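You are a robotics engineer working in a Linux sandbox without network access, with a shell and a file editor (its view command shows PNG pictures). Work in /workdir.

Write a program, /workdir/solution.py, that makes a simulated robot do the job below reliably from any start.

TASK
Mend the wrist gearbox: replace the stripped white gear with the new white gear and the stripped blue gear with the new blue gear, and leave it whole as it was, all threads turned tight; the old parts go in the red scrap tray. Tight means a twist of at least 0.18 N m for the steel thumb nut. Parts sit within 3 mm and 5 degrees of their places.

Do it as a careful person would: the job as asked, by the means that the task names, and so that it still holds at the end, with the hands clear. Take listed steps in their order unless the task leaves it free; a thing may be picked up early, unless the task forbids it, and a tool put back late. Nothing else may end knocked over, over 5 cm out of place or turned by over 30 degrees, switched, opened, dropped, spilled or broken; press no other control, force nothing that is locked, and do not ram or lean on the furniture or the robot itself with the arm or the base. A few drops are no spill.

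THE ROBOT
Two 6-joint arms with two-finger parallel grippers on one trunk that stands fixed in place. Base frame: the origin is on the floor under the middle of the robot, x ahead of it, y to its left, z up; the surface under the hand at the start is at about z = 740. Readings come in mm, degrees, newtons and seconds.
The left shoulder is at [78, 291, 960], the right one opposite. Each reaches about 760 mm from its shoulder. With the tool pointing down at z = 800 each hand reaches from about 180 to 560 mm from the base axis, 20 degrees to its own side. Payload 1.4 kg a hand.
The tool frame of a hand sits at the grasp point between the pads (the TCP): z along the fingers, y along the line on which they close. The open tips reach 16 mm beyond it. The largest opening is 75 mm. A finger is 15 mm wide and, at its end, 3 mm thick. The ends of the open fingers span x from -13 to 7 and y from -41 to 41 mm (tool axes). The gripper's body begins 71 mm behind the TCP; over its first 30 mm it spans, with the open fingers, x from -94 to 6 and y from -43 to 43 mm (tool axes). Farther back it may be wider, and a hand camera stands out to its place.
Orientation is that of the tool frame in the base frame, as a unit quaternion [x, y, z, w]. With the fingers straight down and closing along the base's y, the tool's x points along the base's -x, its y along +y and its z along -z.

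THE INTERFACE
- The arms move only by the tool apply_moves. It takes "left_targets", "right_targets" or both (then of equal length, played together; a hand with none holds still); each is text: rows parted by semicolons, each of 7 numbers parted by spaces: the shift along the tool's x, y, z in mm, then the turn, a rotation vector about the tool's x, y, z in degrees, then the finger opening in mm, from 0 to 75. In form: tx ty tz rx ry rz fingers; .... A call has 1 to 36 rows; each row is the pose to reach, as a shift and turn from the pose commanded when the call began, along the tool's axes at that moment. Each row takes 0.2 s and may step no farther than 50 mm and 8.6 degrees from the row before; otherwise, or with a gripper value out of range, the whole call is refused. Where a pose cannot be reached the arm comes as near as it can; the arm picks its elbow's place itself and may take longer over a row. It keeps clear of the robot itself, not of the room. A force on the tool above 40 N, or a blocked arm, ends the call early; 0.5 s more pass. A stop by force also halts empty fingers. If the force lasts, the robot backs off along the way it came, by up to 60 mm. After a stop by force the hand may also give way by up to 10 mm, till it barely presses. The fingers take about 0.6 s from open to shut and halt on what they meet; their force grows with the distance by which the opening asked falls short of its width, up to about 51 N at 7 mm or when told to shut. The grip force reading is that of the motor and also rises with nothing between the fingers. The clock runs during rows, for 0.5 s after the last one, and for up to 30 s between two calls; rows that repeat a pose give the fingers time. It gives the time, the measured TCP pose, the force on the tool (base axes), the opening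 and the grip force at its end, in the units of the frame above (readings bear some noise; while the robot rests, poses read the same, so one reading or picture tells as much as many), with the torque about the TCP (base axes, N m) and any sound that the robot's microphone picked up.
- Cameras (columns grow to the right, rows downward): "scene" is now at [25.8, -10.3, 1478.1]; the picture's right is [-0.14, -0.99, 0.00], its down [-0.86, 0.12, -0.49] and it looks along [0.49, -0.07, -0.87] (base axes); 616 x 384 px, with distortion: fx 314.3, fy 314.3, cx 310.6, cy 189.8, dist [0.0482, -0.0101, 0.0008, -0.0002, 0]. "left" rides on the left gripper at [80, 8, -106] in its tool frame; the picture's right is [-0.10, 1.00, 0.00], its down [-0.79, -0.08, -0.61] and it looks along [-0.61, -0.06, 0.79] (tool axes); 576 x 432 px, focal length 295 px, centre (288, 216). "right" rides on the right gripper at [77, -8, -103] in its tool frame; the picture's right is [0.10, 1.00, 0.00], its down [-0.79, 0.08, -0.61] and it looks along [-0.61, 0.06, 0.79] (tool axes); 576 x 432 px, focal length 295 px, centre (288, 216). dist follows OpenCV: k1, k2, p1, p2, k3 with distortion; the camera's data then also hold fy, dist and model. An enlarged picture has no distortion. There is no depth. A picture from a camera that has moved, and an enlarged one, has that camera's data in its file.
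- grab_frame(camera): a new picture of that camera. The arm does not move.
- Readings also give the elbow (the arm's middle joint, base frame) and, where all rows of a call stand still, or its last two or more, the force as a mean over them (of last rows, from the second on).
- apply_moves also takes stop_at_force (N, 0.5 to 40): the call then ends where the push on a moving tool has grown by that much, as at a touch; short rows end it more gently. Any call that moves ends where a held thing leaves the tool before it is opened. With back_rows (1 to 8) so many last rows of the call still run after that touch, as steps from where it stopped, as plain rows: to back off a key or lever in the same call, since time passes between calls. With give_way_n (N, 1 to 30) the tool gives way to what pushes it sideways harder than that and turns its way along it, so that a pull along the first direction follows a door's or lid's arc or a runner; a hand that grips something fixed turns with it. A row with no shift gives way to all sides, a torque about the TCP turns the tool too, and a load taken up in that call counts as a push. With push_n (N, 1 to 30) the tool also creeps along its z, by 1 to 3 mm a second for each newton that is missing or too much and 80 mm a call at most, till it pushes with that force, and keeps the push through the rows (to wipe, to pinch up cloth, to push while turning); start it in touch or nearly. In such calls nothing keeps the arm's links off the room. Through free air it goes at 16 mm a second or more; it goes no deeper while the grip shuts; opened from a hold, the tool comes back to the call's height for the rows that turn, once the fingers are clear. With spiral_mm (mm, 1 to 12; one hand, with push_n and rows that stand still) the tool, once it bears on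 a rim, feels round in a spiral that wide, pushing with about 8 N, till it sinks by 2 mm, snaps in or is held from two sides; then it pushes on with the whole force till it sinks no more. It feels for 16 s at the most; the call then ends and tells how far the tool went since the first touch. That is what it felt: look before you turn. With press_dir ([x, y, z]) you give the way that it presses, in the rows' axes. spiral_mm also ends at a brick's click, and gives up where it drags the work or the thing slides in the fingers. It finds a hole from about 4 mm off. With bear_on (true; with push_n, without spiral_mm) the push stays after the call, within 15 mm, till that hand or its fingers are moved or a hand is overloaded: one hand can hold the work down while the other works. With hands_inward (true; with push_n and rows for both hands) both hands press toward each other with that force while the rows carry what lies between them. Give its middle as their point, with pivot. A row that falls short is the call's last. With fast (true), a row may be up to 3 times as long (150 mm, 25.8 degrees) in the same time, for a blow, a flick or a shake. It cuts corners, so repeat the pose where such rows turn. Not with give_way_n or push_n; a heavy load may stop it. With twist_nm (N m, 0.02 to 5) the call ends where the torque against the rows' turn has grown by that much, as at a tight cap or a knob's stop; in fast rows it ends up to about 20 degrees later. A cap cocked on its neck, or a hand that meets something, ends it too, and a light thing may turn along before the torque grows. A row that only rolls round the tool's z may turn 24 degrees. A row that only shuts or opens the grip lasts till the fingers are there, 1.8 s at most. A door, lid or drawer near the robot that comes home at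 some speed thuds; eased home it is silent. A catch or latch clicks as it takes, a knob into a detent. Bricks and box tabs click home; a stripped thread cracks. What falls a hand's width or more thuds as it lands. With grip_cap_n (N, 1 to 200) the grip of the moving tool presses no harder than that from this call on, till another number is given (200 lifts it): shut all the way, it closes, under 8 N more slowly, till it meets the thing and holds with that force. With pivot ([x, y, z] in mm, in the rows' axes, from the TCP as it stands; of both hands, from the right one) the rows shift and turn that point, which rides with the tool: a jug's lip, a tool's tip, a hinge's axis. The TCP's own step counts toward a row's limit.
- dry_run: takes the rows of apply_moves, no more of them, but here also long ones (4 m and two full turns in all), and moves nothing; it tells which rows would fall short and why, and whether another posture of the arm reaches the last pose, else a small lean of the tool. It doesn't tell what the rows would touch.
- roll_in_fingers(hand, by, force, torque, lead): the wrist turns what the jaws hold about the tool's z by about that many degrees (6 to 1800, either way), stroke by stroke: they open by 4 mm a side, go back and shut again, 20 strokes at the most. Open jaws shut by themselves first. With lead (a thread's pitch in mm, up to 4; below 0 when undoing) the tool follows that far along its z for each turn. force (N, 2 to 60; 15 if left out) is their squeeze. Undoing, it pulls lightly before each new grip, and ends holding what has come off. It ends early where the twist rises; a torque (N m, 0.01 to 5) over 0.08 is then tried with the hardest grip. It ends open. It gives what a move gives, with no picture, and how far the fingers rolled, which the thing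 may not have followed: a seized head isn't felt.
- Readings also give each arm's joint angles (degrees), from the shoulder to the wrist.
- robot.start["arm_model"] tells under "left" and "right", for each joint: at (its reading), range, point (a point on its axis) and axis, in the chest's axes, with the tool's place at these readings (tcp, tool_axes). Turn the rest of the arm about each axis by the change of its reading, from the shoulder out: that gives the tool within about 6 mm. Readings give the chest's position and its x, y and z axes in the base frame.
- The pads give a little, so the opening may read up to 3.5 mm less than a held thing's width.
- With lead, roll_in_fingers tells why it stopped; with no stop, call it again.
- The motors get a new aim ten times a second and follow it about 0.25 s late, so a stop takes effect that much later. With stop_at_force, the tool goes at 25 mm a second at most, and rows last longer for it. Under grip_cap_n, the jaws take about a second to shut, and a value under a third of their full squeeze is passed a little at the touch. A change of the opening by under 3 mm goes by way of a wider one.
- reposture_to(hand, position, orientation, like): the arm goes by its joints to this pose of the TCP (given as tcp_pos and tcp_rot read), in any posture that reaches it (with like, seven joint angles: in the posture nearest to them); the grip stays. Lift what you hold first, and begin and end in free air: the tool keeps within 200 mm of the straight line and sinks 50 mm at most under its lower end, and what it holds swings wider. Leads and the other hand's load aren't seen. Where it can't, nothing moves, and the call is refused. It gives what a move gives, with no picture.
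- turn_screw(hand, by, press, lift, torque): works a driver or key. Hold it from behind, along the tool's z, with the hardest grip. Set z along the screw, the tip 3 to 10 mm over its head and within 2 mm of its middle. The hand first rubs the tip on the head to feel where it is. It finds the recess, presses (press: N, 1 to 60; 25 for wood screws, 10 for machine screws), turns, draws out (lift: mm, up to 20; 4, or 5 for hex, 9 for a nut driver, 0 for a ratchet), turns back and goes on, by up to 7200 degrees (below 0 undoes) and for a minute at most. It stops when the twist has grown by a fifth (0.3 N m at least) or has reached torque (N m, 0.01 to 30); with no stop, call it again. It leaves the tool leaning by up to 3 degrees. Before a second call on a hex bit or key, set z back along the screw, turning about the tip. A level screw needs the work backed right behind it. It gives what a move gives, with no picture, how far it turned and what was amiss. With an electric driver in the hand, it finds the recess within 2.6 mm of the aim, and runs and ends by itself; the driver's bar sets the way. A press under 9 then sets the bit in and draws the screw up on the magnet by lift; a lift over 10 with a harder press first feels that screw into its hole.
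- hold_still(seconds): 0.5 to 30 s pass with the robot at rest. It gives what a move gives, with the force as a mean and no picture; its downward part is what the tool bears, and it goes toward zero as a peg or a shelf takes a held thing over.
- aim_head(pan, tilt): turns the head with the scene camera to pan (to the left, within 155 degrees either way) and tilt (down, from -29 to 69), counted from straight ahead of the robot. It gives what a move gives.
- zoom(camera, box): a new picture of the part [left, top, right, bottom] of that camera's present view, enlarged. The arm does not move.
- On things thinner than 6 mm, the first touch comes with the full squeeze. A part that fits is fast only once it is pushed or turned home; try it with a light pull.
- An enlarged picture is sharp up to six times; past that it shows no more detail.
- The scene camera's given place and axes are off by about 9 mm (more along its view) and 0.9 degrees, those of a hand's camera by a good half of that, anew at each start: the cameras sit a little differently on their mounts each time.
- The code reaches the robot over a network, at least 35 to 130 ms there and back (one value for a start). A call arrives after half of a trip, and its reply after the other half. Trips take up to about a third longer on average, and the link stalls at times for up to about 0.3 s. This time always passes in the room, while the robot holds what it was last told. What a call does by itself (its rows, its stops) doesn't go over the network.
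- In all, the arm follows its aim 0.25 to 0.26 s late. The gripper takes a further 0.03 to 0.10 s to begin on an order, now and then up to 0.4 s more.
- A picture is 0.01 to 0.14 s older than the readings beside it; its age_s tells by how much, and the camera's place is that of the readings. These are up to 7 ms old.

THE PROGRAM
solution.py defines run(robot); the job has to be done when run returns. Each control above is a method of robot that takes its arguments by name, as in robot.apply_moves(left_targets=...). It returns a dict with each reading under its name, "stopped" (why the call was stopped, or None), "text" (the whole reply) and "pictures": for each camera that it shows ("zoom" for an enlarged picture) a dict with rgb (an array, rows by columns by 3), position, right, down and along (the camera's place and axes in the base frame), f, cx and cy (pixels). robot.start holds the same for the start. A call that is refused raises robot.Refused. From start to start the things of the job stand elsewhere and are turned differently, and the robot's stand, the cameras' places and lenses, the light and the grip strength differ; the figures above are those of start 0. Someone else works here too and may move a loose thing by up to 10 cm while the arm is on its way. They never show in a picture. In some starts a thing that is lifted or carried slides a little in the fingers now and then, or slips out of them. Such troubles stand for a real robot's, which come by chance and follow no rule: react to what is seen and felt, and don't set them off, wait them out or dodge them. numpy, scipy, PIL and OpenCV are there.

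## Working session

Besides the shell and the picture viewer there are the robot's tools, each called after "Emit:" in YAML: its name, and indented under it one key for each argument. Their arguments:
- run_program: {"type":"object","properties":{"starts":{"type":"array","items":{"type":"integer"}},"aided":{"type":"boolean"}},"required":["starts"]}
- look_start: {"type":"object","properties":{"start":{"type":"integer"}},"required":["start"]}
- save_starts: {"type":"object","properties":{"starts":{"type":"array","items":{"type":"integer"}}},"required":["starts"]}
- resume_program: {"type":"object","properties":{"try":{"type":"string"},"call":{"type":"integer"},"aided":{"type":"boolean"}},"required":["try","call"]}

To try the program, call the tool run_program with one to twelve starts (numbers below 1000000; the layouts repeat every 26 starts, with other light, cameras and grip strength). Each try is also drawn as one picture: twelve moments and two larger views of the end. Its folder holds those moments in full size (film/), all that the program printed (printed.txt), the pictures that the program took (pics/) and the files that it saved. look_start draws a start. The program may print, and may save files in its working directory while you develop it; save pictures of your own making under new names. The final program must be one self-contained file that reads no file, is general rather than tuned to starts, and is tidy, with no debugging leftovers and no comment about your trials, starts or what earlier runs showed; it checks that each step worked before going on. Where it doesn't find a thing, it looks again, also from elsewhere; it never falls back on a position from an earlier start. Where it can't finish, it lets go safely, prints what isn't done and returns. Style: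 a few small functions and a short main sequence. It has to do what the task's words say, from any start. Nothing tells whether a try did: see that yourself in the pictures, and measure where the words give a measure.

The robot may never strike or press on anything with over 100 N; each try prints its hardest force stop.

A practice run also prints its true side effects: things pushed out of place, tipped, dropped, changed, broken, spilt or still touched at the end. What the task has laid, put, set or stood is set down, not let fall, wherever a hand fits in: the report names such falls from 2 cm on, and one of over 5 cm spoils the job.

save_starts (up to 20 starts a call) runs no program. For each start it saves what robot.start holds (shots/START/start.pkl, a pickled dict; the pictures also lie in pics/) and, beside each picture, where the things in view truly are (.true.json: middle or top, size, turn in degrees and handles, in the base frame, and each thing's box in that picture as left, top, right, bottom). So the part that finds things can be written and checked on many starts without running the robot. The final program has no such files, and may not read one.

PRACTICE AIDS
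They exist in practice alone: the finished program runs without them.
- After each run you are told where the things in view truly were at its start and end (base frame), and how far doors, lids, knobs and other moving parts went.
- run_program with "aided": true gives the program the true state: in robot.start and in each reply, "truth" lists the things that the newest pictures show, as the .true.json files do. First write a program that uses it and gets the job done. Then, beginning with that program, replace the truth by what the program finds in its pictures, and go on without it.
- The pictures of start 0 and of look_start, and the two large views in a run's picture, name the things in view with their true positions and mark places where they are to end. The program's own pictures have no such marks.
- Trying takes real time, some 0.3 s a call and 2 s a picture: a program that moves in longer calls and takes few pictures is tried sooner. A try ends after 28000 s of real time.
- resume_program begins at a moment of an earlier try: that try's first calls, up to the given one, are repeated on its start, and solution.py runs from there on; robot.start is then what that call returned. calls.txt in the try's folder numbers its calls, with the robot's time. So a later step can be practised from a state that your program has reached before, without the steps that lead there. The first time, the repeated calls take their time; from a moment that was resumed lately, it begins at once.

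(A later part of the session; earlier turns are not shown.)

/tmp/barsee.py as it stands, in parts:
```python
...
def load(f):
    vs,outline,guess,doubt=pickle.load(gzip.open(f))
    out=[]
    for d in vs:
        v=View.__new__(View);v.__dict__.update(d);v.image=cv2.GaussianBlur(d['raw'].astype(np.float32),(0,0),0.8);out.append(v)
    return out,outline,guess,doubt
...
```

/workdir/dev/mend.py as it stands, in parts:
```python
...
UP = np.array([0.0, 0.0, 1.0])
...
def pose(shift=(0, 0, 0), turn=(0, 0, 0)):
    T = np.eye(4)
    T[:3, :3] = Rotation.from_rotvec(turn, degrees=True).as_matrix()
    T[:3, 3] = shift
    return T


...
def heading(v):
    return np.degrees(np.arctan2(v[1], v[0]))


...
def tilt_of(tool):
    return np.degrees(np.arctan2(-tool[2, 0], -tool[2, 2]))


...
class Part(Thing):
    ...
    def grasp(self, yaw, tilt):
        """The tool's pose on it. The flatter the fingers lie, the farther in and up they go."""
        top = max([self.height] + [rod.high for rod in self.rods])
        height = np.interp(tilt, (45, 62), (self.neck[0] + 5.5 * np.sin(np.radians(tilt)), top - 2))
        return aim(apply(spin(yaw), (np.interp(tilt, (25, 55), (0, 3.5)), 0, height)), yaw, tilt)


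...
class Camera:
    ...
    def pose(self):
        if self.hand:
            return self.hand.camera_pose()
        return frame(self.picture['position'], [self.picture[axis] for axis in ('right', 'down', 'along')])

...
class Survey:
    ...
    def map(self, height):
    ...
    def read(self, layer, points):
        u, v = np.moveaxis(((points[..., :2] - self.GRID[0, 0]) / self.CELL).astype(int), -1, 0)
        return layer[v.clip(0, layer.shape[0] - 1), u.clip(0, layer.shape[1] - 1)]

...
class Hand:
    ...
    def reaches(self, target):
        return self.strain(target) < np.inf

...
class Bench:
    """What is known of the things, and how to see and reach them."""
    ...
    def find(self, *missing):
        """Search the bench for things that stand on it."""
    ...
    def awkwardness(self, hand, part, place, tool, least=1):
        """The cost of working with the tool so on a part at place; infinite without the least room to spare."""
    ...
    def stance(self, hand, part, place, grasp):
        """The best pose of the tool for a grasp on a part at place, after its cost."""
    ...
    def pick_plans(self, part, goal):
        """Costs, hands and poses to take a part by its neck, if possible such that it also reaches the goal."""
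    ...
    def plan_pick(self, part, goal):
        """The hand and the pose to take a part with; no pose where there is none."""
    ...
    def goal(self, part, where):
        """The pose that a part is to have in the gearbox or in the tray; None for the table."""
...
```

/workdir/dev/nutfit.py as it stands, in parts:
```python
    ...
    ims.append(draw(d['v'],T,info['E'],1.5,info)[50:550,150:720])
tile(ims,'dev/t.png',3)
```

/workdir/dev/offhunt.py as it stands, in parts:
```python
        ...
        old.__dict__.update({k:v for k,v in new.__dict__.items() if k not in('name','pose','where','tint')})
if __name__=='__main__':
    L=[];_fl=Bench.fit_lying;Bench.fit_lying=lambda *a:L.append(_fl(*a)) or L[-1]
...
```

```bash
cd /workdir && sed -n 1290,1630p dev/mend.py
```

```text
                    return set_down(bench, hand, tool @ inv(hand.grasp))
                except Mishap:
                    bench.room = np.minimum(bench.room, norm(Survey.GRID - place[:2, 3], axis=2) + 10)
                    raise
    raise Stuck(f'there is no room to put the {part.name} down')


def check_tray(bench, hand, tool):
    """See, from a little way back or else with the head, that the tray is still there."""
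    back, before = unit(tool[:3, 0] * [1, 1, 0]), bench.tray.pose
    hand.travel(nudge(tool, 50 * back + 75 * UP))
    seen, score = bench.see(hand.camera, bench.tray, before, [10, 10, 4, 1.5, 1.5, 3])
    if score > 0.68:
        bench.shift(bench.tray, pose((*seen[:2, 3], TABLE), heading(seen[:3, 0]) * UP))
    else:
        bench.find(bench.tray)
    if norm(gap(bench.tray.pose, before)) > 25:
        raise Mishap('the tray has been moved')


def line_up(hand, target):
    """Bring the held part to 3 mm over a target, correcting the arm's lag on the way down."""
    heights = (9, 6, 4, 3, 3, 3, 3)
    for height, lower_next in zip(heights, heights[1:]):
        miss = gap(nudge(target, height * UP), hand.part.pose)
        if height == heights[-1] and norm(miss[:2]) < 0.5 and norm(miss[3:]) < 0.6:
            return
        way = gap(nudge(target, lower_next * UP) @ hand.grasp, hand.pose())
        hand.glide(nudge(hand.command, way[:3], way[3:]), rest=1)


def ease_up(hand, height):
    """Raise the held part to a height, however hard it has been pressed down."""
    for _ in range(5):
        if hand.part.pose[2, 3] < height:
            hand.rise(height + 1.5 - hand.part.pose[2, 3], step=4, stop_at_force=30)


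def slide_on(hand, over, seat):
    """Feel the held part down its pin, turning it where teeth meet; whether it gets onto the pin."""
    part = hand.part
    for force in [8, 11] + [14] * 8:
        hand.rise(seat[2, 3] - 4 - part.pose[2, 3], step=3, stop_at_force=force)
        if part.pose[2, 3] < seat[2, 3] + 1.5:
            break
        if part.pose[2, 3] > over[2, 3] - 4:
            if force == 14:
                return False
        elif part.pose[2, 3] < seat[2, 3] + 10 and part.round:
            ease_up(hand, seat[2, 3] + 10)
            hand.turn(seat[:3, 3], 3.5, stop_at_force=20)
    return norm(gap(part.pose, seat)[:2]) < 5


def find_pin(hand, over, seat):
    """Slide the held part on from over its pin; where it rests on the tip, try a little to each side."""
    back = unit(hand.pose()[:3, 0] * [1, 1, 0])
    over = nudge(over, 0.6 * hand.part.round * back)        # the leaning hand goes forward as it presses
    for offset in [0 * UP] + [apply(spin(angle), 1.3 * back) for angle in (60, 300, 180, 0, 120, 240)]:
        line_up(hand, nudge(over, offset))
        if slide_on(hand, over, seat):
            return
        ease_up(hand, over[2, 3] + 6)
    raise Mishap(f'the {hand.part.name} does not find its pin')


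def install(bench, hand, tool):
    """Put the held part onto its pin in the gearbox, and check that it has gone home."""
    part = hand.part
    seat = tool @ inv(hand.grasp)
    over = nudge(seat, (bench.box.pose[2, 3] + part.entry - seat[2, 3]) * UP)
    aside = np.zeros(3) if part.round else -50 * bench.box.pose[:3, 0]
    hand.travel(nudge(over, aside + 18 * UP) @ hand.grasp)
    if not check_grasp(bench, hand):
        return lay_aside(bench, hand)
    bench.orient(hand, seat[:3, 3])
    if part.round:
        over = over @ spin(wrap(heading(part.pose[:3, 0]) - heading(over[:3, 0])))
    hand.move(nudge(over, 9 * UP) @ hand.grasp, step=15, rest=1)
    find_pin(hand, over, seat)
    release(hand, 'gearbox')
    seen, score = bench.see(hand.camera, part, part.pose, [1.5, 1.5, 3, 0.7, 0.7, 3.6 if part.round else 0.7])
    height = seen[2, 3] - seat[2, 3]
    part.pose = bench.goal(part, 'gearbox')
    if score < 0.4 or height > 2.5:
        part.lose()
        raise Mishap(f'the {part.name} has not gone home')


def put(bench, hand, where):
    """Put the held part where it is to go or, if this hold does not suit that, down for a new one."""
    part = hand.part
    tool = None
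    if where != 'table' and part.where != 'loose':
        tool = bench.stance(hand, part, bench.goal(part, where), hand.grasp)[1]
    if tool is None or lean(tool) > 43:
        lay_aside(bench, hand)
    elif where == 'gearbox':
        install(bench, hand, tool)
    else:
        check_tray(bench, hand, tool)
        place = tool @ inv(hand.grasp)
        set_down(bench, hand, nudge(place, bench.goal(part, where)[:3, 3] - place[:3, 3]))


def bring(bench, part, where):
    """Move a part to the 'table', the 'tray' or the 'gearbox'. It is held anew if one hold fails twice."""
    failures = 0
    for _ in range(16):
        try:
            if part.pose is None:
                bench.hunt(part)
            if part.where == where:
                return
            hand = next((hand for hand in bench.hands if hand.part is part), None)
            if hand is None:
                hand, failures = pick(bench, part, where), 0
            put(bench, hand, where if failures < 2 else 'table')
        except Mishap as mishap:
            print(mishap)
            failures += 1
    raise Stuck(f'the {part.name} cannot be brought to the {where}')


# ------------------------------------------------------------------ nuts

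class Wrench:
    """A hand at a nut on its stud, turning it in strokes about the stud."""
    STEP = 12       # degrees between the poses of a stroke
    OPEN = 50       # the fingers' opening between strokes

    def __init__(self, bench, nut):
        self.bench, self.nut = bench, nut
        _, self.hand, self.tilt, self.yaws = min(self.plans(), key=first)
        if len(self.yaws) < 4:
            raise Stuck(f'no hand can turn the {nut.name}')
        self.sweep = self.STEP * (len(self.yaws) - 1)

    def plans(self):
        """For each hand and tilt: a cost, and the run of headings that it can sweep."""
        for hand in self.bench.hands:
            radial = heading(self.nut.pose[:3, 3] - hand.chain.points[0])
            for tilt in (22, 28, 34):
                usable = [yaw for yaw in radial + self.STEP * np.arange(-5, 6) if hand.reaches(self.tool(yaw, tilt))
                          and self.bench.awkwardness(hand, self.nut, self.nut.pose, self.tool(yaw, tilt)) < np.inf]
                run = max(np.split(usable, np.flatnonzero(np.diff(usable) > 1.5 * self.STEP) + 1), key=len)
                strain = max((hand.strain(self.tool(yaw, tilt)) for yaw in run), default=0)
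                yield tilt + 3 * hand.parked - 4 * len(run) + strain / 2, hand, tilt, run

    def tool(self, yaw, tilt):
        return aim(apply(self.nut.pose, 6.5 * UP), yaw, tilt)

    def hover(self):
        self.bench.use(self.hand)
        self.hand.travel(nudge(self.tool(np.median(self.yaws), self.tilt), 30 * UP), opening=self.OPEN)
        self.bench.orient(self.hand, self.nut.pose[:3, 3])

    def approach(self, way):
        """Put the open fingers round the nut, ready for a stroke: way is 1 to undo, -1 to do up."""
        start = self.tool(self.yaws[::way][0], self.tilt)
        self.hover()
        self.hand.move(nudge(start, 15 * UP))
        if self.hand.feel(start) > 4:
            raise Mishap(f'the fingers do not get down to the {self.nut.name}')
        take(self.hand, self.nut)
        self.hand.grip(self.OPEN)
        self.hand.resync()

    def stroke(self, way, fineness=1):
        """The commands of one stroke, with the nut followed along its thread."""
        seat, commands = self.bench.box.pose @ self.nut.seat, []
        yaws = np.linspace(*self.yaws[::way][[0, -1]], fineness * (len(self.yaws) - 1) + 1)
        for yaw in yaws:
            commands.append(self.hand.solve(self.tool(yaw, self.tilt))[0])
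            height = self.nut.pose[2, 3] - seat[2, 3] + way * self.sweep / len(yaws) / 360
            self.nut.pose = nudge(seat, np.clip(height, 0, THREAD) * UP)
        return commands

    def spin(self, way, turns):
        """Quick strokes for about so many turns; the fingers end open at the start of a stroke."""
        for _ in range(int(turns * 360 / self.sweep)):
            commands = self.stroke(way)
            ahead, back = [self.hand.command, *commands[1:], commands[-1]], [*commands[::-2], commands[0]]
            if self.hand.play(ahead + back, [0] * len(ahead) + [self.OPEN] * len(back), fast=True):
                raise Mishap(f'the hand was stopped at the {self.nut.name}')
            if norm(gap(self.hand.read_pose(), commands[0])[:2]) > 11:      # a finger has caught on the nut
                self.approach(way)

    def go_back(self, way):
        self.hand.grip(self.OPEN)
        self.hand.resync()
        self.hand.move(self.tool(self.yaws[::way][0], self.tilt), step=10)

    def pull_off(self):
        """Try the nut with a light pull; if it comes, the hand keeps it."""
        take(self.hand, self.nut)
        start = self.hand.pose()
        self.hand.rise(9, step=3, stop_at_force=10)
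        if gap(self.hand.pose(), start)[2] < 4 or self.hand.get('opening') < self.nut.width - 5:
            return False
        self.hand.part, self.hand.grasp, self.nut.where = self.nut, inv(self.nut.pose) @ start, 'hand'
        return True

    def wind(self):
        """One slow stroke, which goes on in small steps once the nut bears; the torque at its end."""
        take(self.hand, self.nut)
        commands, torques = self.stroke(-1, fineness=2)[1:], [0, 0]
        if self.hand.play(commands, [0] * len(commands), twist_nm=0.22):
            spare = wrap(heading(-self.hand.pose()[:3, 0]) - self.yaws[0])
            for _ in range(min(8, 3 + int(spare / 4))):
                self.hand.turn(self.nut.pose[:3, 3], -4)
                torques.append(self.hand.get('moment')[2])
                if np.mean(torques[-2:]) > FIRM:
                    break
        return np.mean(torques[-2:])

    def tighten(self):
        """Wind the nut till it is tight; the torque that it bears."""
        for _ in range(10):
            torque = self.wind()
            if torque > TIGHT:
                return torque
            self.go_back(-1)
        raise Mishap(f'the {self.nut.name} turns on without getting tight')

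    def leave(self):
        """Let go of the nut, and see whether it is down on the bar."""
        self.hand.grip(self.OPEN)
        self.hover()
        seat = self.bench.box.pose @ self.nut.seat
        seen, score = self.bench.see(self.hand.camera, self.nut, seat, [1, 1, 3, 0.7, 0.7, 3.6])
        if score < 0.4:
            raise Mishap(f'the {self.nut.name} is not seen on its stud')
        height = gap(seen, seat)[2]
        self.nut.pose = seat if height < 3 else nudge(seat, height * UP)
        return height < 3


def still_on(bench, nut):
    """After a mishap: find the nut, and tell whether it is still on its stud."""
    before = nut.pose
    nut.lose()
    for _ in range(3):
        try:
            bench.hunt(nut)
            if norm(gap(nut.pose, before)[:2]) < 9 and tipped(nut.pose) < 8:
                nut.pose, nut.where = before, 'gearbox'
            return nut.where == 'gearbox'
        except Mishap as mishap:
            print(mishap)
    raise Stuck(f'cannot find the {nut.name}')


def unscrew(bench, nut):
    """Undo a nut till it comes off."""
    for _ in range(3):
        try:
            wrench = Wrench(bench, nut)
            wrench.approach(1)
            wrench.spin(1, THREAD + 0.6 - gap(nut.pose, bench.box.pose @ nut.seat)[2])
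            for _ in range(5):
                if wrench.pull_off():
                    return
                wrench.go_back(1)
                wrench.spin(1, 0.7)
        except Mishap as mishap:
            print(mishap)
        if not still_on(bench, nut):
            return
    raise Stuck(f'the {nut.name} does not come off')


def screw_on(bench, nut):
    """Put a nut on its stud, run it down and tighten it. One that binds on the way is started afresh."""
    for _ in range(4):
        bring(bench, nut, 'gearbox')
        try:
            wrench = Wrench(bench, nut)
            wrench.approach(-1)
            wrench.spin(-1, gap(nut.pose, bench.box.pose @ nut.seat)[2] - 0.1)
            torque = wrench.tighten()
            if wrench.leave():
                print(f'The {nut.name} is down on the bar and tight: {torque:.2f} N m read.')
                return
            unscrew(bench, nut)
        except Mishap as mishap:
            print(mishap)
            still_on(bench, nut)
    raise Stuck(f'the {nut.name} does not get tight')


# ------------------------------------------------------------------ the job

def steps(bench):
    """The job in the leaflet's order: what each step does, its function and its arguments."""
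    yield 'find the things', prepare
    for nut in bench.nuts:
        yield f'unscrew the {nut.name}', unscrew, nut
        yield f'lay the {nut.name} aside', bring, nut, 'table'
    for part in (bench.bar, bench.brass):
        yield f'take the {part.name} off', bring, part, 'table'
    for part in (bench.old_blue, bench.old_white):
        yield f'scrap the {part.name}', bring, part, 'tray'
    for part in (bench.new_white, bench.new_blue, bench.brass, bench.bar):
        yield f'fit the {part.name}', bring, part, 'gearbox'
    for nut in bench.nuts:
        yield f'screw the {nut.name} on', screw_on, nut


def lower(bench, hand):
    """As a last resort, lower the held part where it is till it touches, and let go."""
    hand.feel(nudge(hand.pose(), (TABLE - hand.part.pose[2, 3]) * UP), beyond=10)
    release(hand, 'loose')


def withdraw(bench):
    """Put down whatever is held and take the hands clear."""
    for hand in sorted(bench.hands, key=lambda hand: hand.parked):
        for put_down in (lay_aside, lay_aside, lower):
            try:
                if hand.part:
                    put_down(bench, hand)
                hand.park()
            except (Mishap, Stuck, bench.robot.Refused) as trouble:
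                print(trouble)


def run(robot):
    bench = Bench(robot)
    to_do = list(steps(bench))
    try:
        while to_do:
            _, step, *arguments = to_do[0]
            step(bench, *arguments)
            to_do.pop(0)
        print('The gearbox is mended.')
    except (Mishap, Stuck, robot.Refused) as trouble:
        print(f'Stopped: {trouble}. Not done: ' + '; '.join(step[0] for step in to_do) + '.')
    withdraw(bench)
```

View /workdir/runs/056_start2117/film.png

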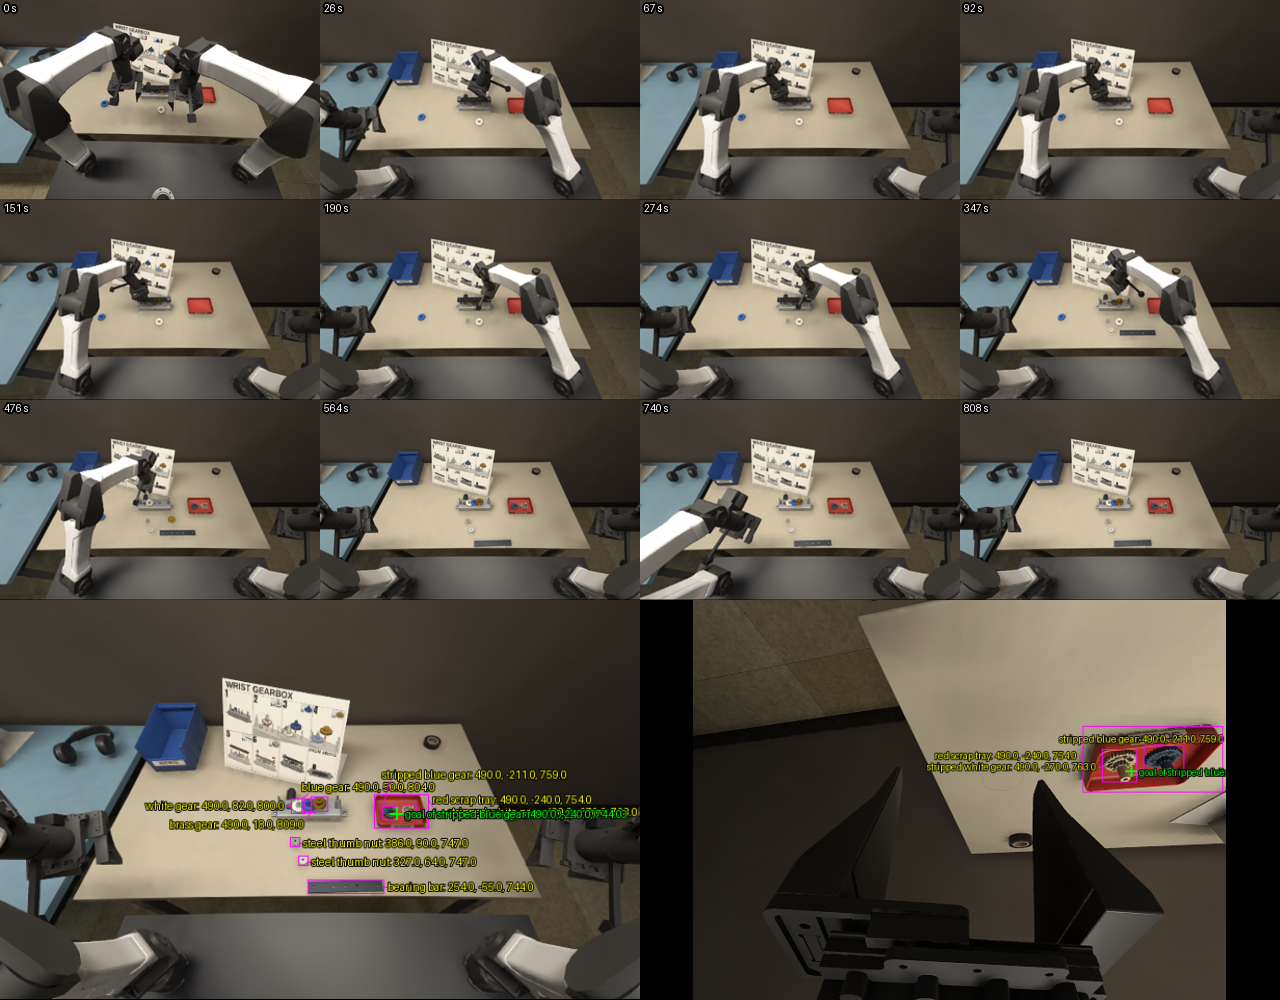

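View /workdir/runs/056_start2316/film.png

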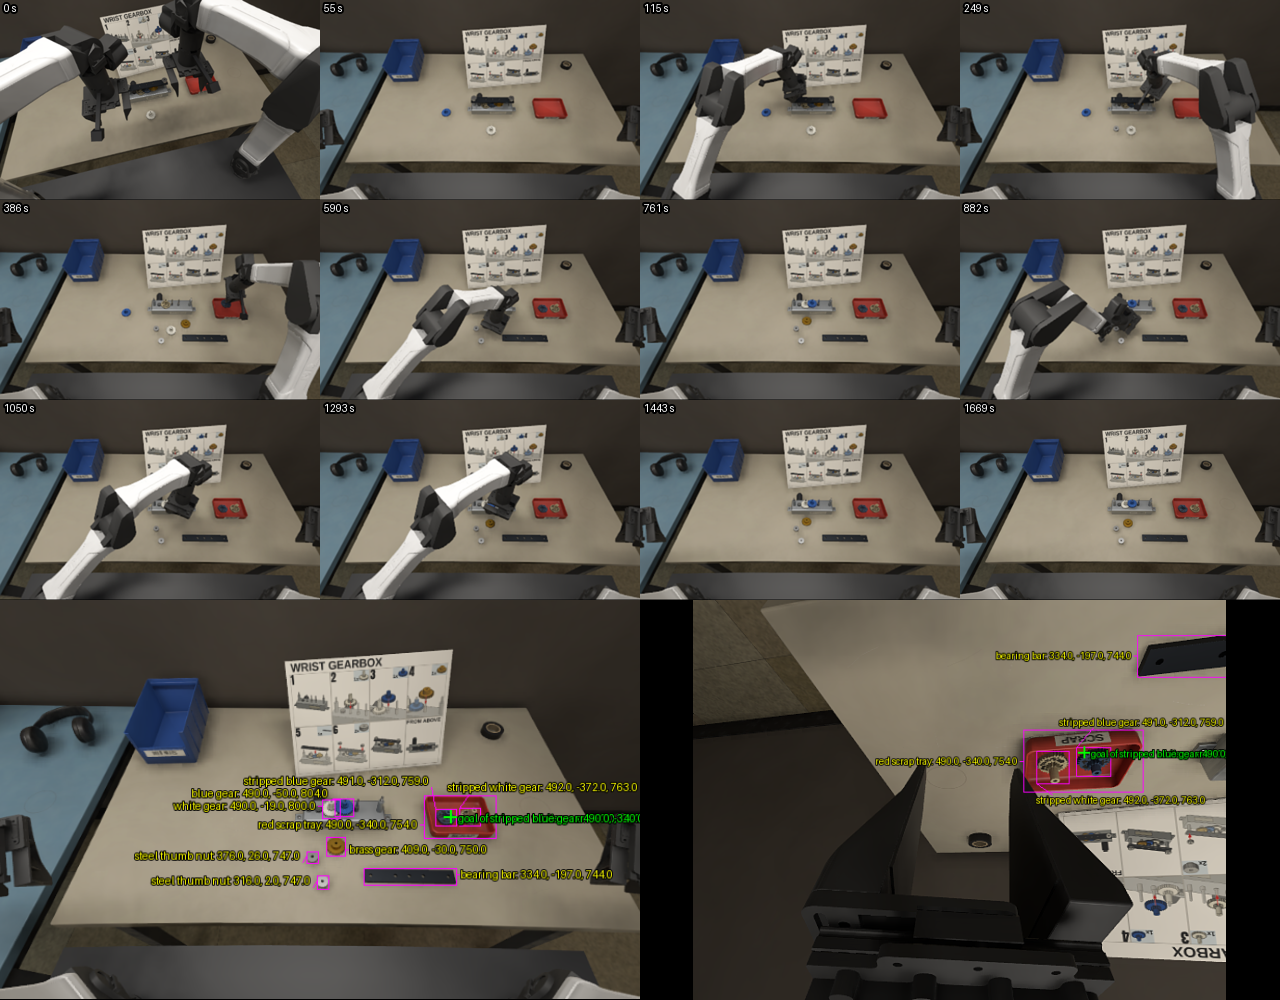

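```bash
cd /workdir && cat dev/replay.py; echo ------; cat dev/wrapper.py; echo ------; cat dev/harness.py | head -80; echo -----; cat dev/offplan.py | head -60; ls runs/056_start2117 runs/056_start2316; nproc
```

```text
import sys;sys.path.insert(0,'/workdir/dev')
import gzip,pickle,numpy as np,cv2,mend
from mend import *
np.set_printoptions(precision=1,suppress=True,linewidth=200)
def load(f):
    vs,ol,guess,doubt=pickle.load(gzip.open(f));out=[]
    for d in vs:
        v=View.__new__(View);v.__dict__.update(d);v.image=cv2.GaussianBlur(v.raw.astype(np.float32),(0,0),.8);out.append(v)
    return out,ol,guess,doubt
def draw(v,pts,im=None,col=(0,255,0)):
    im=np.ascontiguousarray(v.raw).copy() if im is None else im
    for p in v.project(pts):
        if abs(p).max()<5000: cv2.circle(im,(int(round(p[0]*16)),int(round(p[1]*16))),6,col,-1,cv2.LINE_AA,4)
    return im
def ck(f):
    import os;c=os.getcwd();os.chdir('/tmp');import harness;os.chdir(c);mend.fit=harness._fit;Bench.see=harness._see
    return pickle.load(open(f,'rb'))[0]
------
import sys
sys.path.insert(0, '/workdir/dev')
import harness


def run(robot):
    harness.run(robot)
------
"""Development wrapper: logs, overlays, checkpoints."""
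import gzip,sys,os,json,pickle,time,traceback
sys.path.insert(0,'/workdir/dev')
import numpy as np, cv2
import mend
from mend import *
np.set_printoptions(precision=1,suppress=True,linewidth=220)
LOG=open('log.txt','a')
class G: start=None; quiet=False; rng=None; drop=None; robot=None; n=0; clock=0; truth=None; bench=None; shots=0; gy=None
def log(*a): print('%4d %5.0f'%(G.n,G.clock),*a,file=LOG,flush=True)
class Proxy:
    def __getattr__(s,name):
        if name.startswith('__'): raise AttributeError(name)
        f=getattr(G.robot,name)
        if name=='start' and G.start: return G.start
        if name in('start','Refused'): return f
        def call(**k):
            dropped=inject(name,k)
            try: r=f(**k)
            except G.robot.Refused as e:
                log('REFUSED',name,str(e)[:200]);raise
            G.n+=1;G.clock=r.get('clock',G.clock)
            if r.get('truth'): G.truth=r['truth']
            if name in('apply_moves','reposture_to'):
                h=k.get('hand') or ('left' if 'left_targets' in k else 'right')
                rows=k.get(h+'_targets','').split(';')
                extra=[l for l in r['text'].split('\n') if not l.startswith(('left_','right_','left joints','right joints','clock','chest','head pan'))]
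                extra=' '.join(extra).replace('Moved.','').replace(': the force on the tool changed by as much as was asked; the commanded pose now lies on the row\'s line, as far along as the tool got','')
                log('  .',h[0],name[:3],len(rows),' '.join('%.0f'%float(v) for v in rows[-1].split()),{a:b for a,b in k.items() if a in('stop_at_force','twist_nm','push_n','fast','grip_cap_n')} or '','=>',np.array(r[h+'_tcp_pos']),'o',r[h+'_opening'],'F',np.array(r[h+'_ft_force']).round(),'Mz',r[h+'_moment'][2],'e%.0f'%r[h+'_joint angles'][3],extra[:260])
            if dropped:
                G.robot.hold_still(seconds=1);G.n+=2;r=dict(G.robot.apply_moves(**{h+'_targets':'0 0 0 0 0 0 0'}),stopped='injected')
            return r
        return call
def inject(name,k):
    """Practice only: let the held part go somewhere on its way."""
    if name!='apply_moves' or G.drop is None: return
    h=next((h for h in G.bench.hands if h.part and h.name+'_targets' in k),None)
    if h is None or 'push_n' in k: return
    rows=[r.split() for r in k[h.name+'_targets'].split(';')];last=np.zeros(3)
    if float(rows[0][6])>0: return
    for i,r in enumerate(rows):
        p=np.array(r[:3],float);G.drop-=norm(p-last);last=p
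        if G.drop<0:
            for q in rows[i:]: q[6]='%.1f'%(h.part.width+10)
            k[h.name+'_targets']=';'.join(' '.join(q) for q in rows[:i+2]);G.drop=None
            G.lost=h.part;log('DROP',h.part.name,'about',apply(h.command@pose(p)@inv(h.grasp),(0,0,0)));return True
def true_of(thing,place):
    if not G.truth: return ''
    name=thing.name.replace('new ','').replace('left ','steel ').replace('right ','steel ')
    ts=[np.array(t['centre']) for t in G.truth if t['name']==name and 'centre' in t]
    if G.gy is None:
        for t in G.truth:
            if t['name']=='bearing bar': G.gy=round(t['centre'][1]/50)*50
    if not ts or G.bench.box.pose is None or G.gy is None: return ''
    top=max([thing.height]+[r.high for r in thing.rods])
    est=apply(inv(G.bench.box.pose)@place,top/2*UP)+(490,G.gy,740)
    t=min(ts,key=lambda t:norm(t-est))
    return 'est-true %s'%(est-t)
def overlay(view,outline,T,tag):
    im=view.image.clip(0,255).astype(np.uint8)[...,::-1].copy()
    seen,uv,n=view.trace(moved(T,outline))
    for p in uv: cv2.circle(im,(int(round(p[0]*16)),int(round(p[1]*16))),6,(0,255,0),-1,cv2.LINE_AA,4)
    cv2.putText(im,tag,(4,14),0,.45,(0,255,255),1)
    os.makedirs('ov',exist_ok=True);cv2.imwrite('ov/%04d.jpg'%G.n,im)
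_vi=View.__init__
def vi(v,p,*a): _vi(v,p,*a);v.raw=p['rgb']
View.__init__=vi
_fit=mend.fit
def fit_(views,outline,guess,doubt):
    if G.quiet: return _fit(views,outline,guess,doubt)
    r=_fit(views,outline,guess,doubt);G.last=(r,twist(inv(guess)@r[0]))
    overlay(views[-1],outline,r[0],'        %.2f'%(r[1]))
    vs=[dict(v.__dict__,image=None) for v in views];pickle.dump((vs,outline,guess,doubt),gzip.open('ov/%04d.pkl.gz'%G.n,'wb',1));return r
mend.fit=fit_
_see=Bench.see
def see(b,camera,thing,guess,doubt):
    T,s=_see(b,camera,thing,guess,doubt)
    log('see',camera.name,thing.name,'%.2f'%s,T[:3,3],'lean',gap(T,pose(turn=heading(T[:3,0])*UP))[3:5],'d',gap(T,guess),true_of(thing,T));return T,s
Bench.see=see
_cor=Hand.correct
-----
import sys;sys.path.insert(0,'/workdir/dev')
from mend import *
import pickle,glob,time
np.set_printoptions(precision=0,suppress=True,linewidth=200)
class R: start=pickle.load(open('/workdir/shots/0/start.pkl','rb'))
def cam(p): return frame(p['position'],[p[a] for a in('right','down','along')])
def desc(h,t): return '%s y%.0f t%.0f'%(h.name[0],heading(-t[:3,0]),np.degrees(np.arccos(-t[2,2])))
for f in sorted(glob.glob('runs/018_*/survey.pkl')):
    d=pickle.load(open(f,'rb'));b=Bench(R);b.survey=Survey([View(p,cam(p)) for p in d['tiles']])
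    tr={t['name']:np.array(t['centre']) for t in d['truth'] if 'centre' in t}
    for t,n in((b.box,'bearing bar'),(b.tray,'red scrap tray'),(b.new_white,'white gear'),(b.new_blue,'blue gear')): t.pose=pose((*tr[n][:2],TABLE))
    for p in b.parts:
        if p.where=='gearbox': p.pose=b.box.pose@p.seat
    b.room=b.survey.room(b.known());out=[f[9:16],str(b.box.pose[1,3])];t0=time.time()
    def use(h):
        for o in b.hands: o.parked=o is not h
    def aside(h,p,g):
        for rank,place in enumerate(b.free_places(p)):
            c,t=b.stance(h,p,place,g)
            if c<20+rank/2: p.pose=t@inv(g);p.where='table';return '%s %s'%(p.pose[:2,3],desc(h,t))
        raise Stuck('no room '+p.name)
    try:
      for name,fn,*a in steps(b):
        if fn in(unscrew,screw_on):
            w=Wrench(b,a[0]);use(w.hand);out.append('W:%s t%d %.0f..%.0f'%(w.hand.name[0],w.tilt,w.yaws[0],w.yaws[-1]))
            if fn is unscrew: out.append(aside(w.hand,a[0],inv(a[0].pose)@w.tool(w.yaws[0],w.tilt)))
            else: a[0].pose=b.box.pose@a[0].seat
        elif fn is bring and a[0].where!=a[1]:
            p,where=a;out.append('\n   '+p.name+':')
            for k in range(3):
                h,t=b.plan_pick(p,b.goal(p,where));use(h);g=inv(p.pose)@t;out.append(desc(h,t)+' ->')
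                t2=None if where=='table' else b.stance(h,p,b.goal(p,where),g)[1]
                if t2 is None: out.append(aside(h,p,g))
                else: p.pose=b.goal(p,where);p.where=where;out.append(desc(h,t2))
                if p.where==where: break
    except Stuck as e: out.append('STUCK '+str(e))
    print(' '.join(out).replace('\n   ','|').replace('stripped','s').replace(' gear','').replace(' thumb nut','N').replace('bearing ',''),'%.0fs'%(time.time()-t0))
runs/056_start2117:
calls.txt
film
film.png
pics
printed.txt
solution.py

runs/056_start2316:
calls.txt
film
film.png
pics
printed.txt
solution.py
2
```

```bash
cd /workdir && sed -n '335,394p' runs/056_start2117/calls.txt | cut -c1-170; echo; sed -n '330,470p' runs/056_start2316/calls.txt | cut -c1-110
```

```text
335 624.7 s zoom
336 631.1 s apply_moves
337 634.9 s apply_moves
338 636.0 s hold_still
339 636.1 s zoom
340 645.3 s zoom
341 651.8 s apply_moves
342 655.2 s apply_moves
343 656.3 s hold_still
344 656.4 s zoom
345 663.4 s apply_moves
346 666.6 s apply_moves
347 667.6 s hold_still
348 668.0 s zoom
349 670.5 s zoom
350 674.9 s apply_moves
351 676.0 s hold_still
352 676.1 s zoom
353 685.6 s apply_moves
354 689.8 s apply_moves
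355 690.9 s hold_still
356 691.0 s zoom
357 695.4 s zoom
358 701.4 s apply_moves
359 702.5 s hold_still
360 702.6 s zoom
361 709.0 s zoom
362 712.9 s apply_moves
363 714.0 s hold_still
364 714.0 s zoom
365 716.5 s zoom
366 724.1 s apply_moves
367 728.9 s apply_moves
368 730.0 s hold_still
369 730.0 s zoom
370 739.2 s apply_moves
371 739.9 s reposture_to
372 743.3 s apply_moves
373 744.4 s hold_still
374 744.5 s zoom
375 751.1 s apply_moves
376 755.7 s apply_moves
377 756.8 s hold_still
378 756.9 s zoom
379 761.8 s apply_moves
380 766.6 s apply_moves
381 767.8 s hold_still
382 767.8 s zoom
383 772.3 s zoom
384 776.0 s apply_moves
385 777.1 s hold_still
386 777.2 s zoom
387 785.7 s apply_moves
388 790.1 s apply_moves
389 791.2 s hold_still
390 791.2 s zoom
391 797.4 s apply_moves
392 798.4 s hold_still
393 798.5 s zoom
394 807.9 s apply_moves

330 604.0 s zoom
331 605.1 s zoom
332 616.6 s zoom
333 638.8 s apply_moves
334 640.4 s apply_moves
335 641.4 s hold_still
336 641.5 s zoom
337 643.9 s apply_moves
338 646.3 s apply_moves
339 647.5 s apply_moves
340 648.5 s apply_moves
341 650.0 s apply_moves
342 654.1 s apply_moves
343 655.5 s apply_moves
344 656.3 s reposture_to
345 658.9 s apply_moves
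346 660.3 s apply_moves
347 661.4 s hold_still
348 661.5 s zoom
349 662.1 s zoom
350 666.0 s apply_moves
351 668.1 s apply_moves
352 669.7 s apply_moves
353 671.5 s apply_moves
354 672.3 s apply_moves
355 673.1 s apply_moves
356 674.5 s apply_moves
357 675.6 s hold_still
358 675.7 s zoom
359 677.4 s apply_moves
360 678.2 s reposture_to
361 679.0 s apply_moves
362 683.5 s apply_moves
363 684.5 s aim_head
364 684.6 s grab_frame
365 684.7 s zoom
366 684.8 s zoom
367 684.9 s zoom
368 686.1 s zoom
369 696.4 s zoom
370 717.3 s apply_moves
371 718.9 s apply_moves
372 720.0 s hold_still
373 720.1 s zoom
374 721.8 s apply_moves
375 724.2 s apply_moves
376 725.3 s apply_moves
377 726.3 s apply_moves
378 727.8 s apply_moves
379 732.0 s apply_moves
380 733.3 s apply_moves
381 734.0 s reposture_to
382 737.0 s apply_moves
383 738.4 s apply_moves
384 739.5 s hold_still
385 739.6 s zoom
386 740.3 s zoom
387 742.1 s apply_moves
388 746.7 s apply_moves
389 748.2 s apply_moves
390 749.7 s apply_moves
391 750.5 s apply_moves
392 751.2 s apply_moves
393 752.6 s apply_moves
394 753.7 s hold_still
395 753.8 s zoom
396 755.5 s apply_moves
397 756.3 s reposture_to
398 757.0 s apply_moves
399 761.5 s apply_moves
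400 762.5 s aim_head
401 762.6 s grab_frame
402 762.7 s zoom
403 762.8 s zoom
404 762.9 s zoom
405 764.1 s zoom
406 774.0 s zoom
407 792.3 s apply_moves
408 793.9 s apply_moves
409 795.0 s hold_still
410 795.1 s zoom
411 797.4 s apply_moves
412 799.8 s apply_moves
413 800.9 s apply_moves
414 801.9 s apply_moves
415 803.4 s apply_moves
416 807.6 s apply_moves
417 808.9 s apply_moves
418 809.7 s reposture_to
419 812.5 s apply_moves
420 813.9 s apply_moves
421 815.0 s hold_still
422 815.1 s zoom
423 815.7 s zoom
424 816.6 s zoom
425 817.5 s zoom
426 817.8 s zoom
427 818.3 s zoom
428 818.6 s zoom
429 819.0 s zoom
430 822.5 s apply_moves
431 824.1 s apply_moves
432 825.1 s apply_moves
433 825.9 s apply_moves
434 826.7 s apply_moves
435 828.1 s apply_moves
436 829.2 s hold_still
437 829.3 s zoom
438 831.0 s apply_moves
439 831.7 s reposture_to
440 836.1 s apply_moves
441 837.2 s aim_head
442 837.3 s grab_frame
443 837.4 s zoom
444 837.5 s zoom
445 837.6 s zoom
446 838.7 s zoom
447 852.2 s zoom
448 873.9 s apply_moves
449 875.5 s apply_moves
450 876.6 s hold_still
451 876.7 s zoom
452 878.9 s apply_moves
453 881.4 s apply_moves
454 882.4 s apply_moves
455 883.2 s apply_moves
456 884.8 s apply_moves
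457 889.0 s apply_moves
458 890.2 s apply_moves
459 891.0 s reposture_to
460 893.9 s apply_moves
461 895.3 s apply_moves
462 896.4 s hold_still
463 896.5 s zoom
464 897.5 s zoom
465 899.6 s apply_moves
466 903.6 s apply_moves
467 905.2 s apply_moves
468 907.1 s apply_moves
469 907.9 s apply_moves
470 908.6 s apply_moves
```

```bash
cd /workdir && ls runs/056_start2316/pics | head -14; ls runs/056_start2316/pics | wc -l; head -14 runs/056_start2316/calls.txt; cat runs/056_start2316/pics/$(ls runs/056_start2316/pics | grep zoom.json | head -1); echo; ls runs/056_start2316/pics | grep png | sed -n '75,130p' | tr '\n' ' '; sed -n '80,200p' dev/harness.py
```

```text
000_left.json
000_left.png
000_right.json
000_right.png
000_scene.json
000_scene.png
007_scene.json
007_scene.png
008_zoom.json
008_zoom.png
009_zoom.json
009_zoom.png
010_zoom.json
010_zoom.png
482
1 0.8 s reposture_to
2 4.4 s apply_moves
3 5.2 s reposture_to
4 8.2 s apply_moves
5 9.4 s aim_head
6 9.5 s grab_frame
7 9.6 s zoom
8 9.7 s zoom
9 11.2 s zoom
10 13.2 s zoom
11 13.8 s zoom
12 14.2 s zoom
13 20.1 s apply_moves
14 21.1 s hold_still
{"position": [33.5, -0.1, 1485.2], "right": [-0.0013, -1.0, 0.0], "down": [-0.8187, 0.0011, -0.5742], "along": [0.5742, -0.0007, -0.8187], "f": 679.4, "cx": 91.6, "cy": 153.4, "age_s": 0.101}
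372_zoom.png 373_zoom.png 374_zoom.png 379_zoom.png 391_zoom.png 392_zoom.png 402_zoom.png 408_scene.png 409_zoom.png 410_zoom.png 411_zoom.png 412_zoom.png 413_zoom.png 417_zoom.png 430_zoom.png 431_zoom.png 440_zoom.png 447_scene.png 448_zoom.png 449_zoom.png 450_zoom.png 451_zoom.png 452_zoom.png 456_zoom.png 469_zoom.png 470_zoom.png 471_zoom.png 472_zoom.png 473_zoom.png 474_zoom.png 475_zoom.png 476_zoom.png 484_zoom.png 489_scene.png 490_zoom.png 491_zoom.png 492_zoom.png 493_zoom.png 494_zoom.png 498_zoom.png 511_zoom.png 512_zoom.png 521_zoom.png 526_scene.png 527_zoom.png 528_zoom.png 529_zoom.png 530_zoom.png 531_zoom.png 535_zoom.png 548_zoom.png 549_zoom.png 558_zoom.png 563_scene.png 564_zoom.png 565_zoom.png _cor=Hand.correct
def cor(h,*a):
    before=h.pose()
    try: _cor(h,*a)
    finally: log('orient',h.name,'%.2f'%G.last[0][1],'d',gap(h.pose(),before),'off',gap(h.pose(),h.read_pose()))
Hand.correct=cor
_fm=Hand.find_mount
def fm(h):
    try: _fm(h)
    finally: log('mount',h.name,'%.2f'%G.last[0][1],h.mount[:3,3])
Hand.find_mount=fm
def traced(owner,name):
    f=getattr(owner,name)
    def g(*a,**k):
        log('>',name,*[getattr(x,'name',x) for x in a if isinstance(x,(str,Thing,Hand,int,float))])
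        r=f(*a,**k)
        for h in G.bench.hands:
            if h.part and h.part.pose is not None and name in('line_up','slide_on','draw_off','pull_off'):
                log('<',name,h.part.name,'to seat',twist(inv(G.bench.box.pose@h.part.seat)@h.part.pose))
        return r
    setattr(owner,name,g)
for o,ns in((mend,'pick put install line_up slide_on set_down lay_aside draw_off release check_tray'),(Wrench,'approach spin pull_off tighten'),(Bench,'find hunt')):
    for n in ns.split():
        if hasattr(o,n): traced(o,n)
_play=Hand.play
def play(h,commands,*a,**k):
    r=_play(h,commands,*a,**k)
    if k.get('fast'): log('LAG %.1f'%norm(gap(h.read_pose(),commands[-1])[:2]))
    return r
Hand.play=play
_lr=Bench.look_round
def lr(b,cam,part,point,reach):
    t0=time.time();G.quiet=True
    try: e,s,T=_lr(b,cam,part,point,reach)
    finally: G.quiet=False
    log('look_round',cam.name,part.name,point[:2],'%.0fs %.2f'%(time.time()-t0,s),*((T[:3,3],'tip %d'%tipped(T),true_of(part,T)) if s else ()))
    if s>.4:
        overlay(G.view,b.outline(part,T,G.view.eye),T,'%.2f'%s);pickle.dump((b,cam.name,part.name,point,dict(G.view.__dict__,image=None)),gzip.open('ov/%04d.hunt.gz'%G.n,'wb',1))
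    return e,s,T
Bench.look_round=lr
_zoom=Camera.zoom
def zoom(*a): G.view=_zoom(*a);return G.view
Camera.zoom=zoom
_note=Bench.note
def note(b,part,T):
    _note(b,part,T);log('note',part.name,part.where,'tip %d'%tipped(T),[(t['centre'],t['tilt']) for t in G.truth or () if t['name']==short(part) and 'centre' in t])
Bench.note=note
def short(p): return p.name.replace('new ','').replace('left ','steel ').replace('right ','steel ')
_pp=Bench.plan_pick
def pp(b,part,goal):
    t0=time.time();h,tool=_pp(b,part,goal)
    if tool is None: log('no plan');return h,tool
    log('plan',h.name,'%.0fs tilt %d head %d slope %.2f needed %d width %d'%(time.time()-t0,tilt_of(tool),heading(-tool[:3,0]),tool[2,1],tilt_of(inv(part.pose)@tool),part.width));return h,tool
Bench.plan_pick=pp
def say(*a): log('PRINT',*a);print(G.n,*a)
mend.print=say
def rebuild(robot,cfg):
    """The bench's state part-way through a try that ran without this wrapper; both hands empty."""
    import glob
    from PIL import Image
    d='/workdir/runs/'+cfg['rebuild'];n=d.split('start')[1];G.n=cfg['call'];G.gy=cfg['gy']
    G.start={**pickle.load(open('/workdir/shots/%s/start.pkl'%n,'rb')),**{k:v for k,v in robot.start.items() if k not in('pictures','arm_model')}}
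    log('START',robot.start['text'][:1500].replace('\n',' | '))
    for name in cfg.get('shots',()):
        log('TRUTH',[(t['name'],t['centre'],t['tilt']) for t in robot.grab_frame(camera=name)['truth'] if 'centre' in t]);G.n+=1
    bench=G.bench=Bench(Proxy())
    files=iter(sorted(f for f in glob.glob(d+'/pics/*.json') if not os.path.basename(f).startswith('000')))
    class Old:
        def aim_head(s,**k): pass
        def zoom(s,camera,box=None):
            f=next(files);p=json.load(open(f));p['rgb']=np.array(Image.open(f[:-5]+'.png').convert('RGB'));return {'pictures':{'zoom':p,'scene':p}}
        grab_frame=zoom
    bench.robot=bench.head.robot=Old()
    for h in bench.hands: h.parked=True
    bench.find(bench.box,bench.tray,bench.new_white,bench.new_blue)
    bench.robot=bench.head.robot=Proxy()
    for h in bench.hands: h.parked=False;h.opening=float(min(75,max(0,h.get('opening'))))
    bench.overlook();truth=[t for t in robot.grab_frame(camera='scene')['truth'] if 'centre' in t];G.n+=1
    for p in sorted(bench.parts,key=lambda p:p.name==cfg.get('lost')):
        ts=[t for t in truth if t['name']==short(p)]
        if not ts: log('unseen',p.name);p.lose();continue
        t=min(ts,key=lambda t:(t['centre'][2]<790,abs(t['centre'][1]-G.gy-p.seat[1,3])));truth.remove(t)
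        top=max([p.height]+[r.high for r in p.rods]);c=np.array(t['centre'])-(490,G.gy,740)
        if norm(c-apply(p.seat,top/2*UP))<9: p.where,p.pose='gearbox',bench.box.pose@p.seat@pose(round(c[2]-p.seat[2,3]-top/2)*UP*(p in bench.nuts))
        else:
            p.pose=bench.box.pose@pose(c-top/2*UP,(t['yaw']+90)*UP*(not p.round));p.where='tray' if 'stripped' in p.name and c[1]<-200 else 'table'
        if p.name==cfg.get('lost'):
            p.lose()
            if cfg.get('lost_at'): p.lost_at=np.array(cfg['lost_at'],float)
        log('state',p.name,p.where,t['centre'],t['tilt'])
    find,bench.find=bench.find,lambda *a:None
    prepare(bench);del bench.find
    return bench
def run(robot):
    G.robot=robot;cfg=G.cfg=json.load(open('/workdir/dev/cfg.json'));t0=time.time()
    if cfg.get('resume'):
        bench,i,G.n,G.gy=pickle.load(open('/workdir/'+cfg['resume'],'rb'))
    elif cfg.get('rebuild'): bench,i=rebuild(robot,cfg),cfg['step']
    else: bench,i=Bench(Proxy()),0
    G.bench=bench
    if cfg.get('exp'):
        import exp;getattr(exp,cfg['exp'])(sys.modules[__name__])
    todo=list(steps(bench))
    try:
        for k in range(i,min(len(todo),cfg.get('until',99))):
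            name,fn,*a=todo[k]
            keep=bench.survey
            pickle.dump((bench,k,G.n,G.gy),open('ck%02d.pkl'%k,'wb'))
            G.rng=np.random.default_rng([k,int(abs(bench.box.pose[0,3])*100) if k else 0,cfg.get('seed',0)])
            G.drop=G.rng.uniform(*cfg['drop']) if k in cfg.get('steps',()) and G.rng.random()<cfg.get('p',1) else None
            log('==== STEP',k,name,'real %.0f'%(time.time()-t0));fn(bench,*a)
        else: say('done')
    except (Mishap,Stuck,robot.Refused) as e: say('STOPPED in step',k,name,repr(e))
    except Exception: say('CRASH in step',k,traceback.format_exc()[-900:]);return
    if cfg.get('until',99)==99: withdraw(bench)
    log('end real %.0f'%(time.time()-t0))
```

```bash
cd /workdir && cat > dev/offmoved.py <<'E'
import sys;sys.path.insert(0,'/workdir/dev')
from mend import *
import pickle,glob,json,os,time
from PIL import Image
np.set_printoptions(precision=0,suppress=True,linewidth=200)
def bench_of(run):
    d='/workdir/runs/'+run
    class Old:
        start=pickle.load(open('/workdir/shots/0/start.pkl','rb'))
        def aim_head(s,**k): pass
        def zoom(s,camera,box=None):
            f=next(files);p=json.load(open(f));p['rgb']=np.array(Image.open(f[:-5]+'.png').convert('RGB'));return {'pictures':{'zoom':p,'scene':p}}
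        grab_frame=zoom
    files=iter(sorted(f for f in glob.glob(d+'/pics/*.json') if not os.path.basename(f).startswith('000')))
    b=Bench(Old())
    for h in b.hands: h.parked=True
    b.find(b.box,b.tray,b.new_white,b.new_blue)
    return b
def at(b,p,gy,x,y,yaw=0):
    p.pose=b.box.pose@pose((x-490,y-gy,0),yaw*UP);p.where='table'
def home(b,*ps):
    for p in ps: p.pose=b.box.pose@p.seat;p.where='gearbox'
def scrap(b):
    for p in (b.old_blue,b.old_white): p.pose=b.goal(p,'tray');p.where='tray'
def desc(h,t): return None if t is None else '%s y%.0f t%.0f'%(h.name[0],heading(-t[:3,0]),tilt_of(t))
def show(b,name):
    im,_=b.survey.map(0);im=im.clip(0,255).astype(np.uint8)[...,::-1].copy()
    im[abs(b.room)<=2]=(0,0,255);im[abs(b.room-30)<1]=(0,255,0)
    return cv2.resize(im.transpose(1,0,2)[::-1,::-1],None,fx=1.5,fy=1.5)
if __name__=='__main__':
    b=bench_of('056_start2117');print(b.box.pose[:3,3]);scrap(b);home(b,b.new_white,b.new_blue,b.brass)
    at(b,b.nuts[0],50,386,90);at(b,b.nuts[1],50,327,64);at(b,b.bar,50,254,-55,1)
    print('bar',b.bar.pose[:3,3],b.survey.read(b.room,b.bar.pose[:3,3]),desc(*b.plan_pick(b.bar,None)));im1=show(b,'a')
    for h in b.hands:
        for yaw in(-90,90):
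            print(h.name,yaw,[(t,round(b.awkwardness(h,b.bar,b.bar.pose,b.bar.pose@b.bar.grasp(yaw,t)),0),h.reaches(b.bar.pose@b.bar.grasp(yaw,t))) for t in(22,34,46,57)])
    b=bench_of('056_start2316');print(b.box.pose[:3,3]);scrap(b);home(b,b.new_white,b.new_blue)
    at(b,b.nuts[0],-50,376,26);at(b,b.nuts[1],-50,316,2);at(b,b.bar,-50,334,-197);at(b,b.brass,-50,409,-30)
    im2=show(b,'b');cv2.imwrite('dev/t.png',np.vstack([im1,im2]))
    g=b.goal(b.brass,'gearbox')
    for c,h,t in b.pick_plans(b.brass,g):
        print('%.0f'%c,desc(h,t),t is not None and b.stance(h,b.brass,g,inv(b.brass.pose)@t)[0])
E
time python dev/offmoved.py; python - <<'E'
import cv2,numpy as np
d='/workdir/runs/056_start2316/pics/'
ns=['372','373','374','379','391','392','402','411','412','413','417','430','431','440','450','452']
ims=[]
for n in ns:
    im=cv2.resize(cv2.imread(d+n+'_zoom.png'),(320,240));cv2.putText(im,n,(4,16),0,.6,(0,255,255),2);ims.append(im)
cv2.imwrite('/workdir/dev/t2.png',np.vstack([np.hstack(ims[i:i+4]) for i in range(0,16,4)]))
E
```

```text
[489.  43. 740.]
bar [253. -62. 740.] -4.0 None
left -90 [(22, inf, True), (34, inf, True), (46, inf, True), (57, inf, True)]
left 90 [(22, inf, False), (34, inf, False), (46, inf, False), (57, inf, False)]
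right -90 [(22, inf, False), (34, inf, False), (46, inf, False), (57, inf, False)]
right 90 [(22, inf, True), (34, inf, True), (46, inf, True), (57, inf, True)]
[486. -55. 740.]
108 l y-29 t22 inf
48 l y-29 t28 13.982670308393587
70 l y-29 t34 13.356120141049832
101 l y-44 t40 13.356120141049832
34 r y23 t22 5.699986880809112
41 r y23 t28 6.935719055592426
real	0m17.085s
user	0m18.393s
sys	0m0.839s
```

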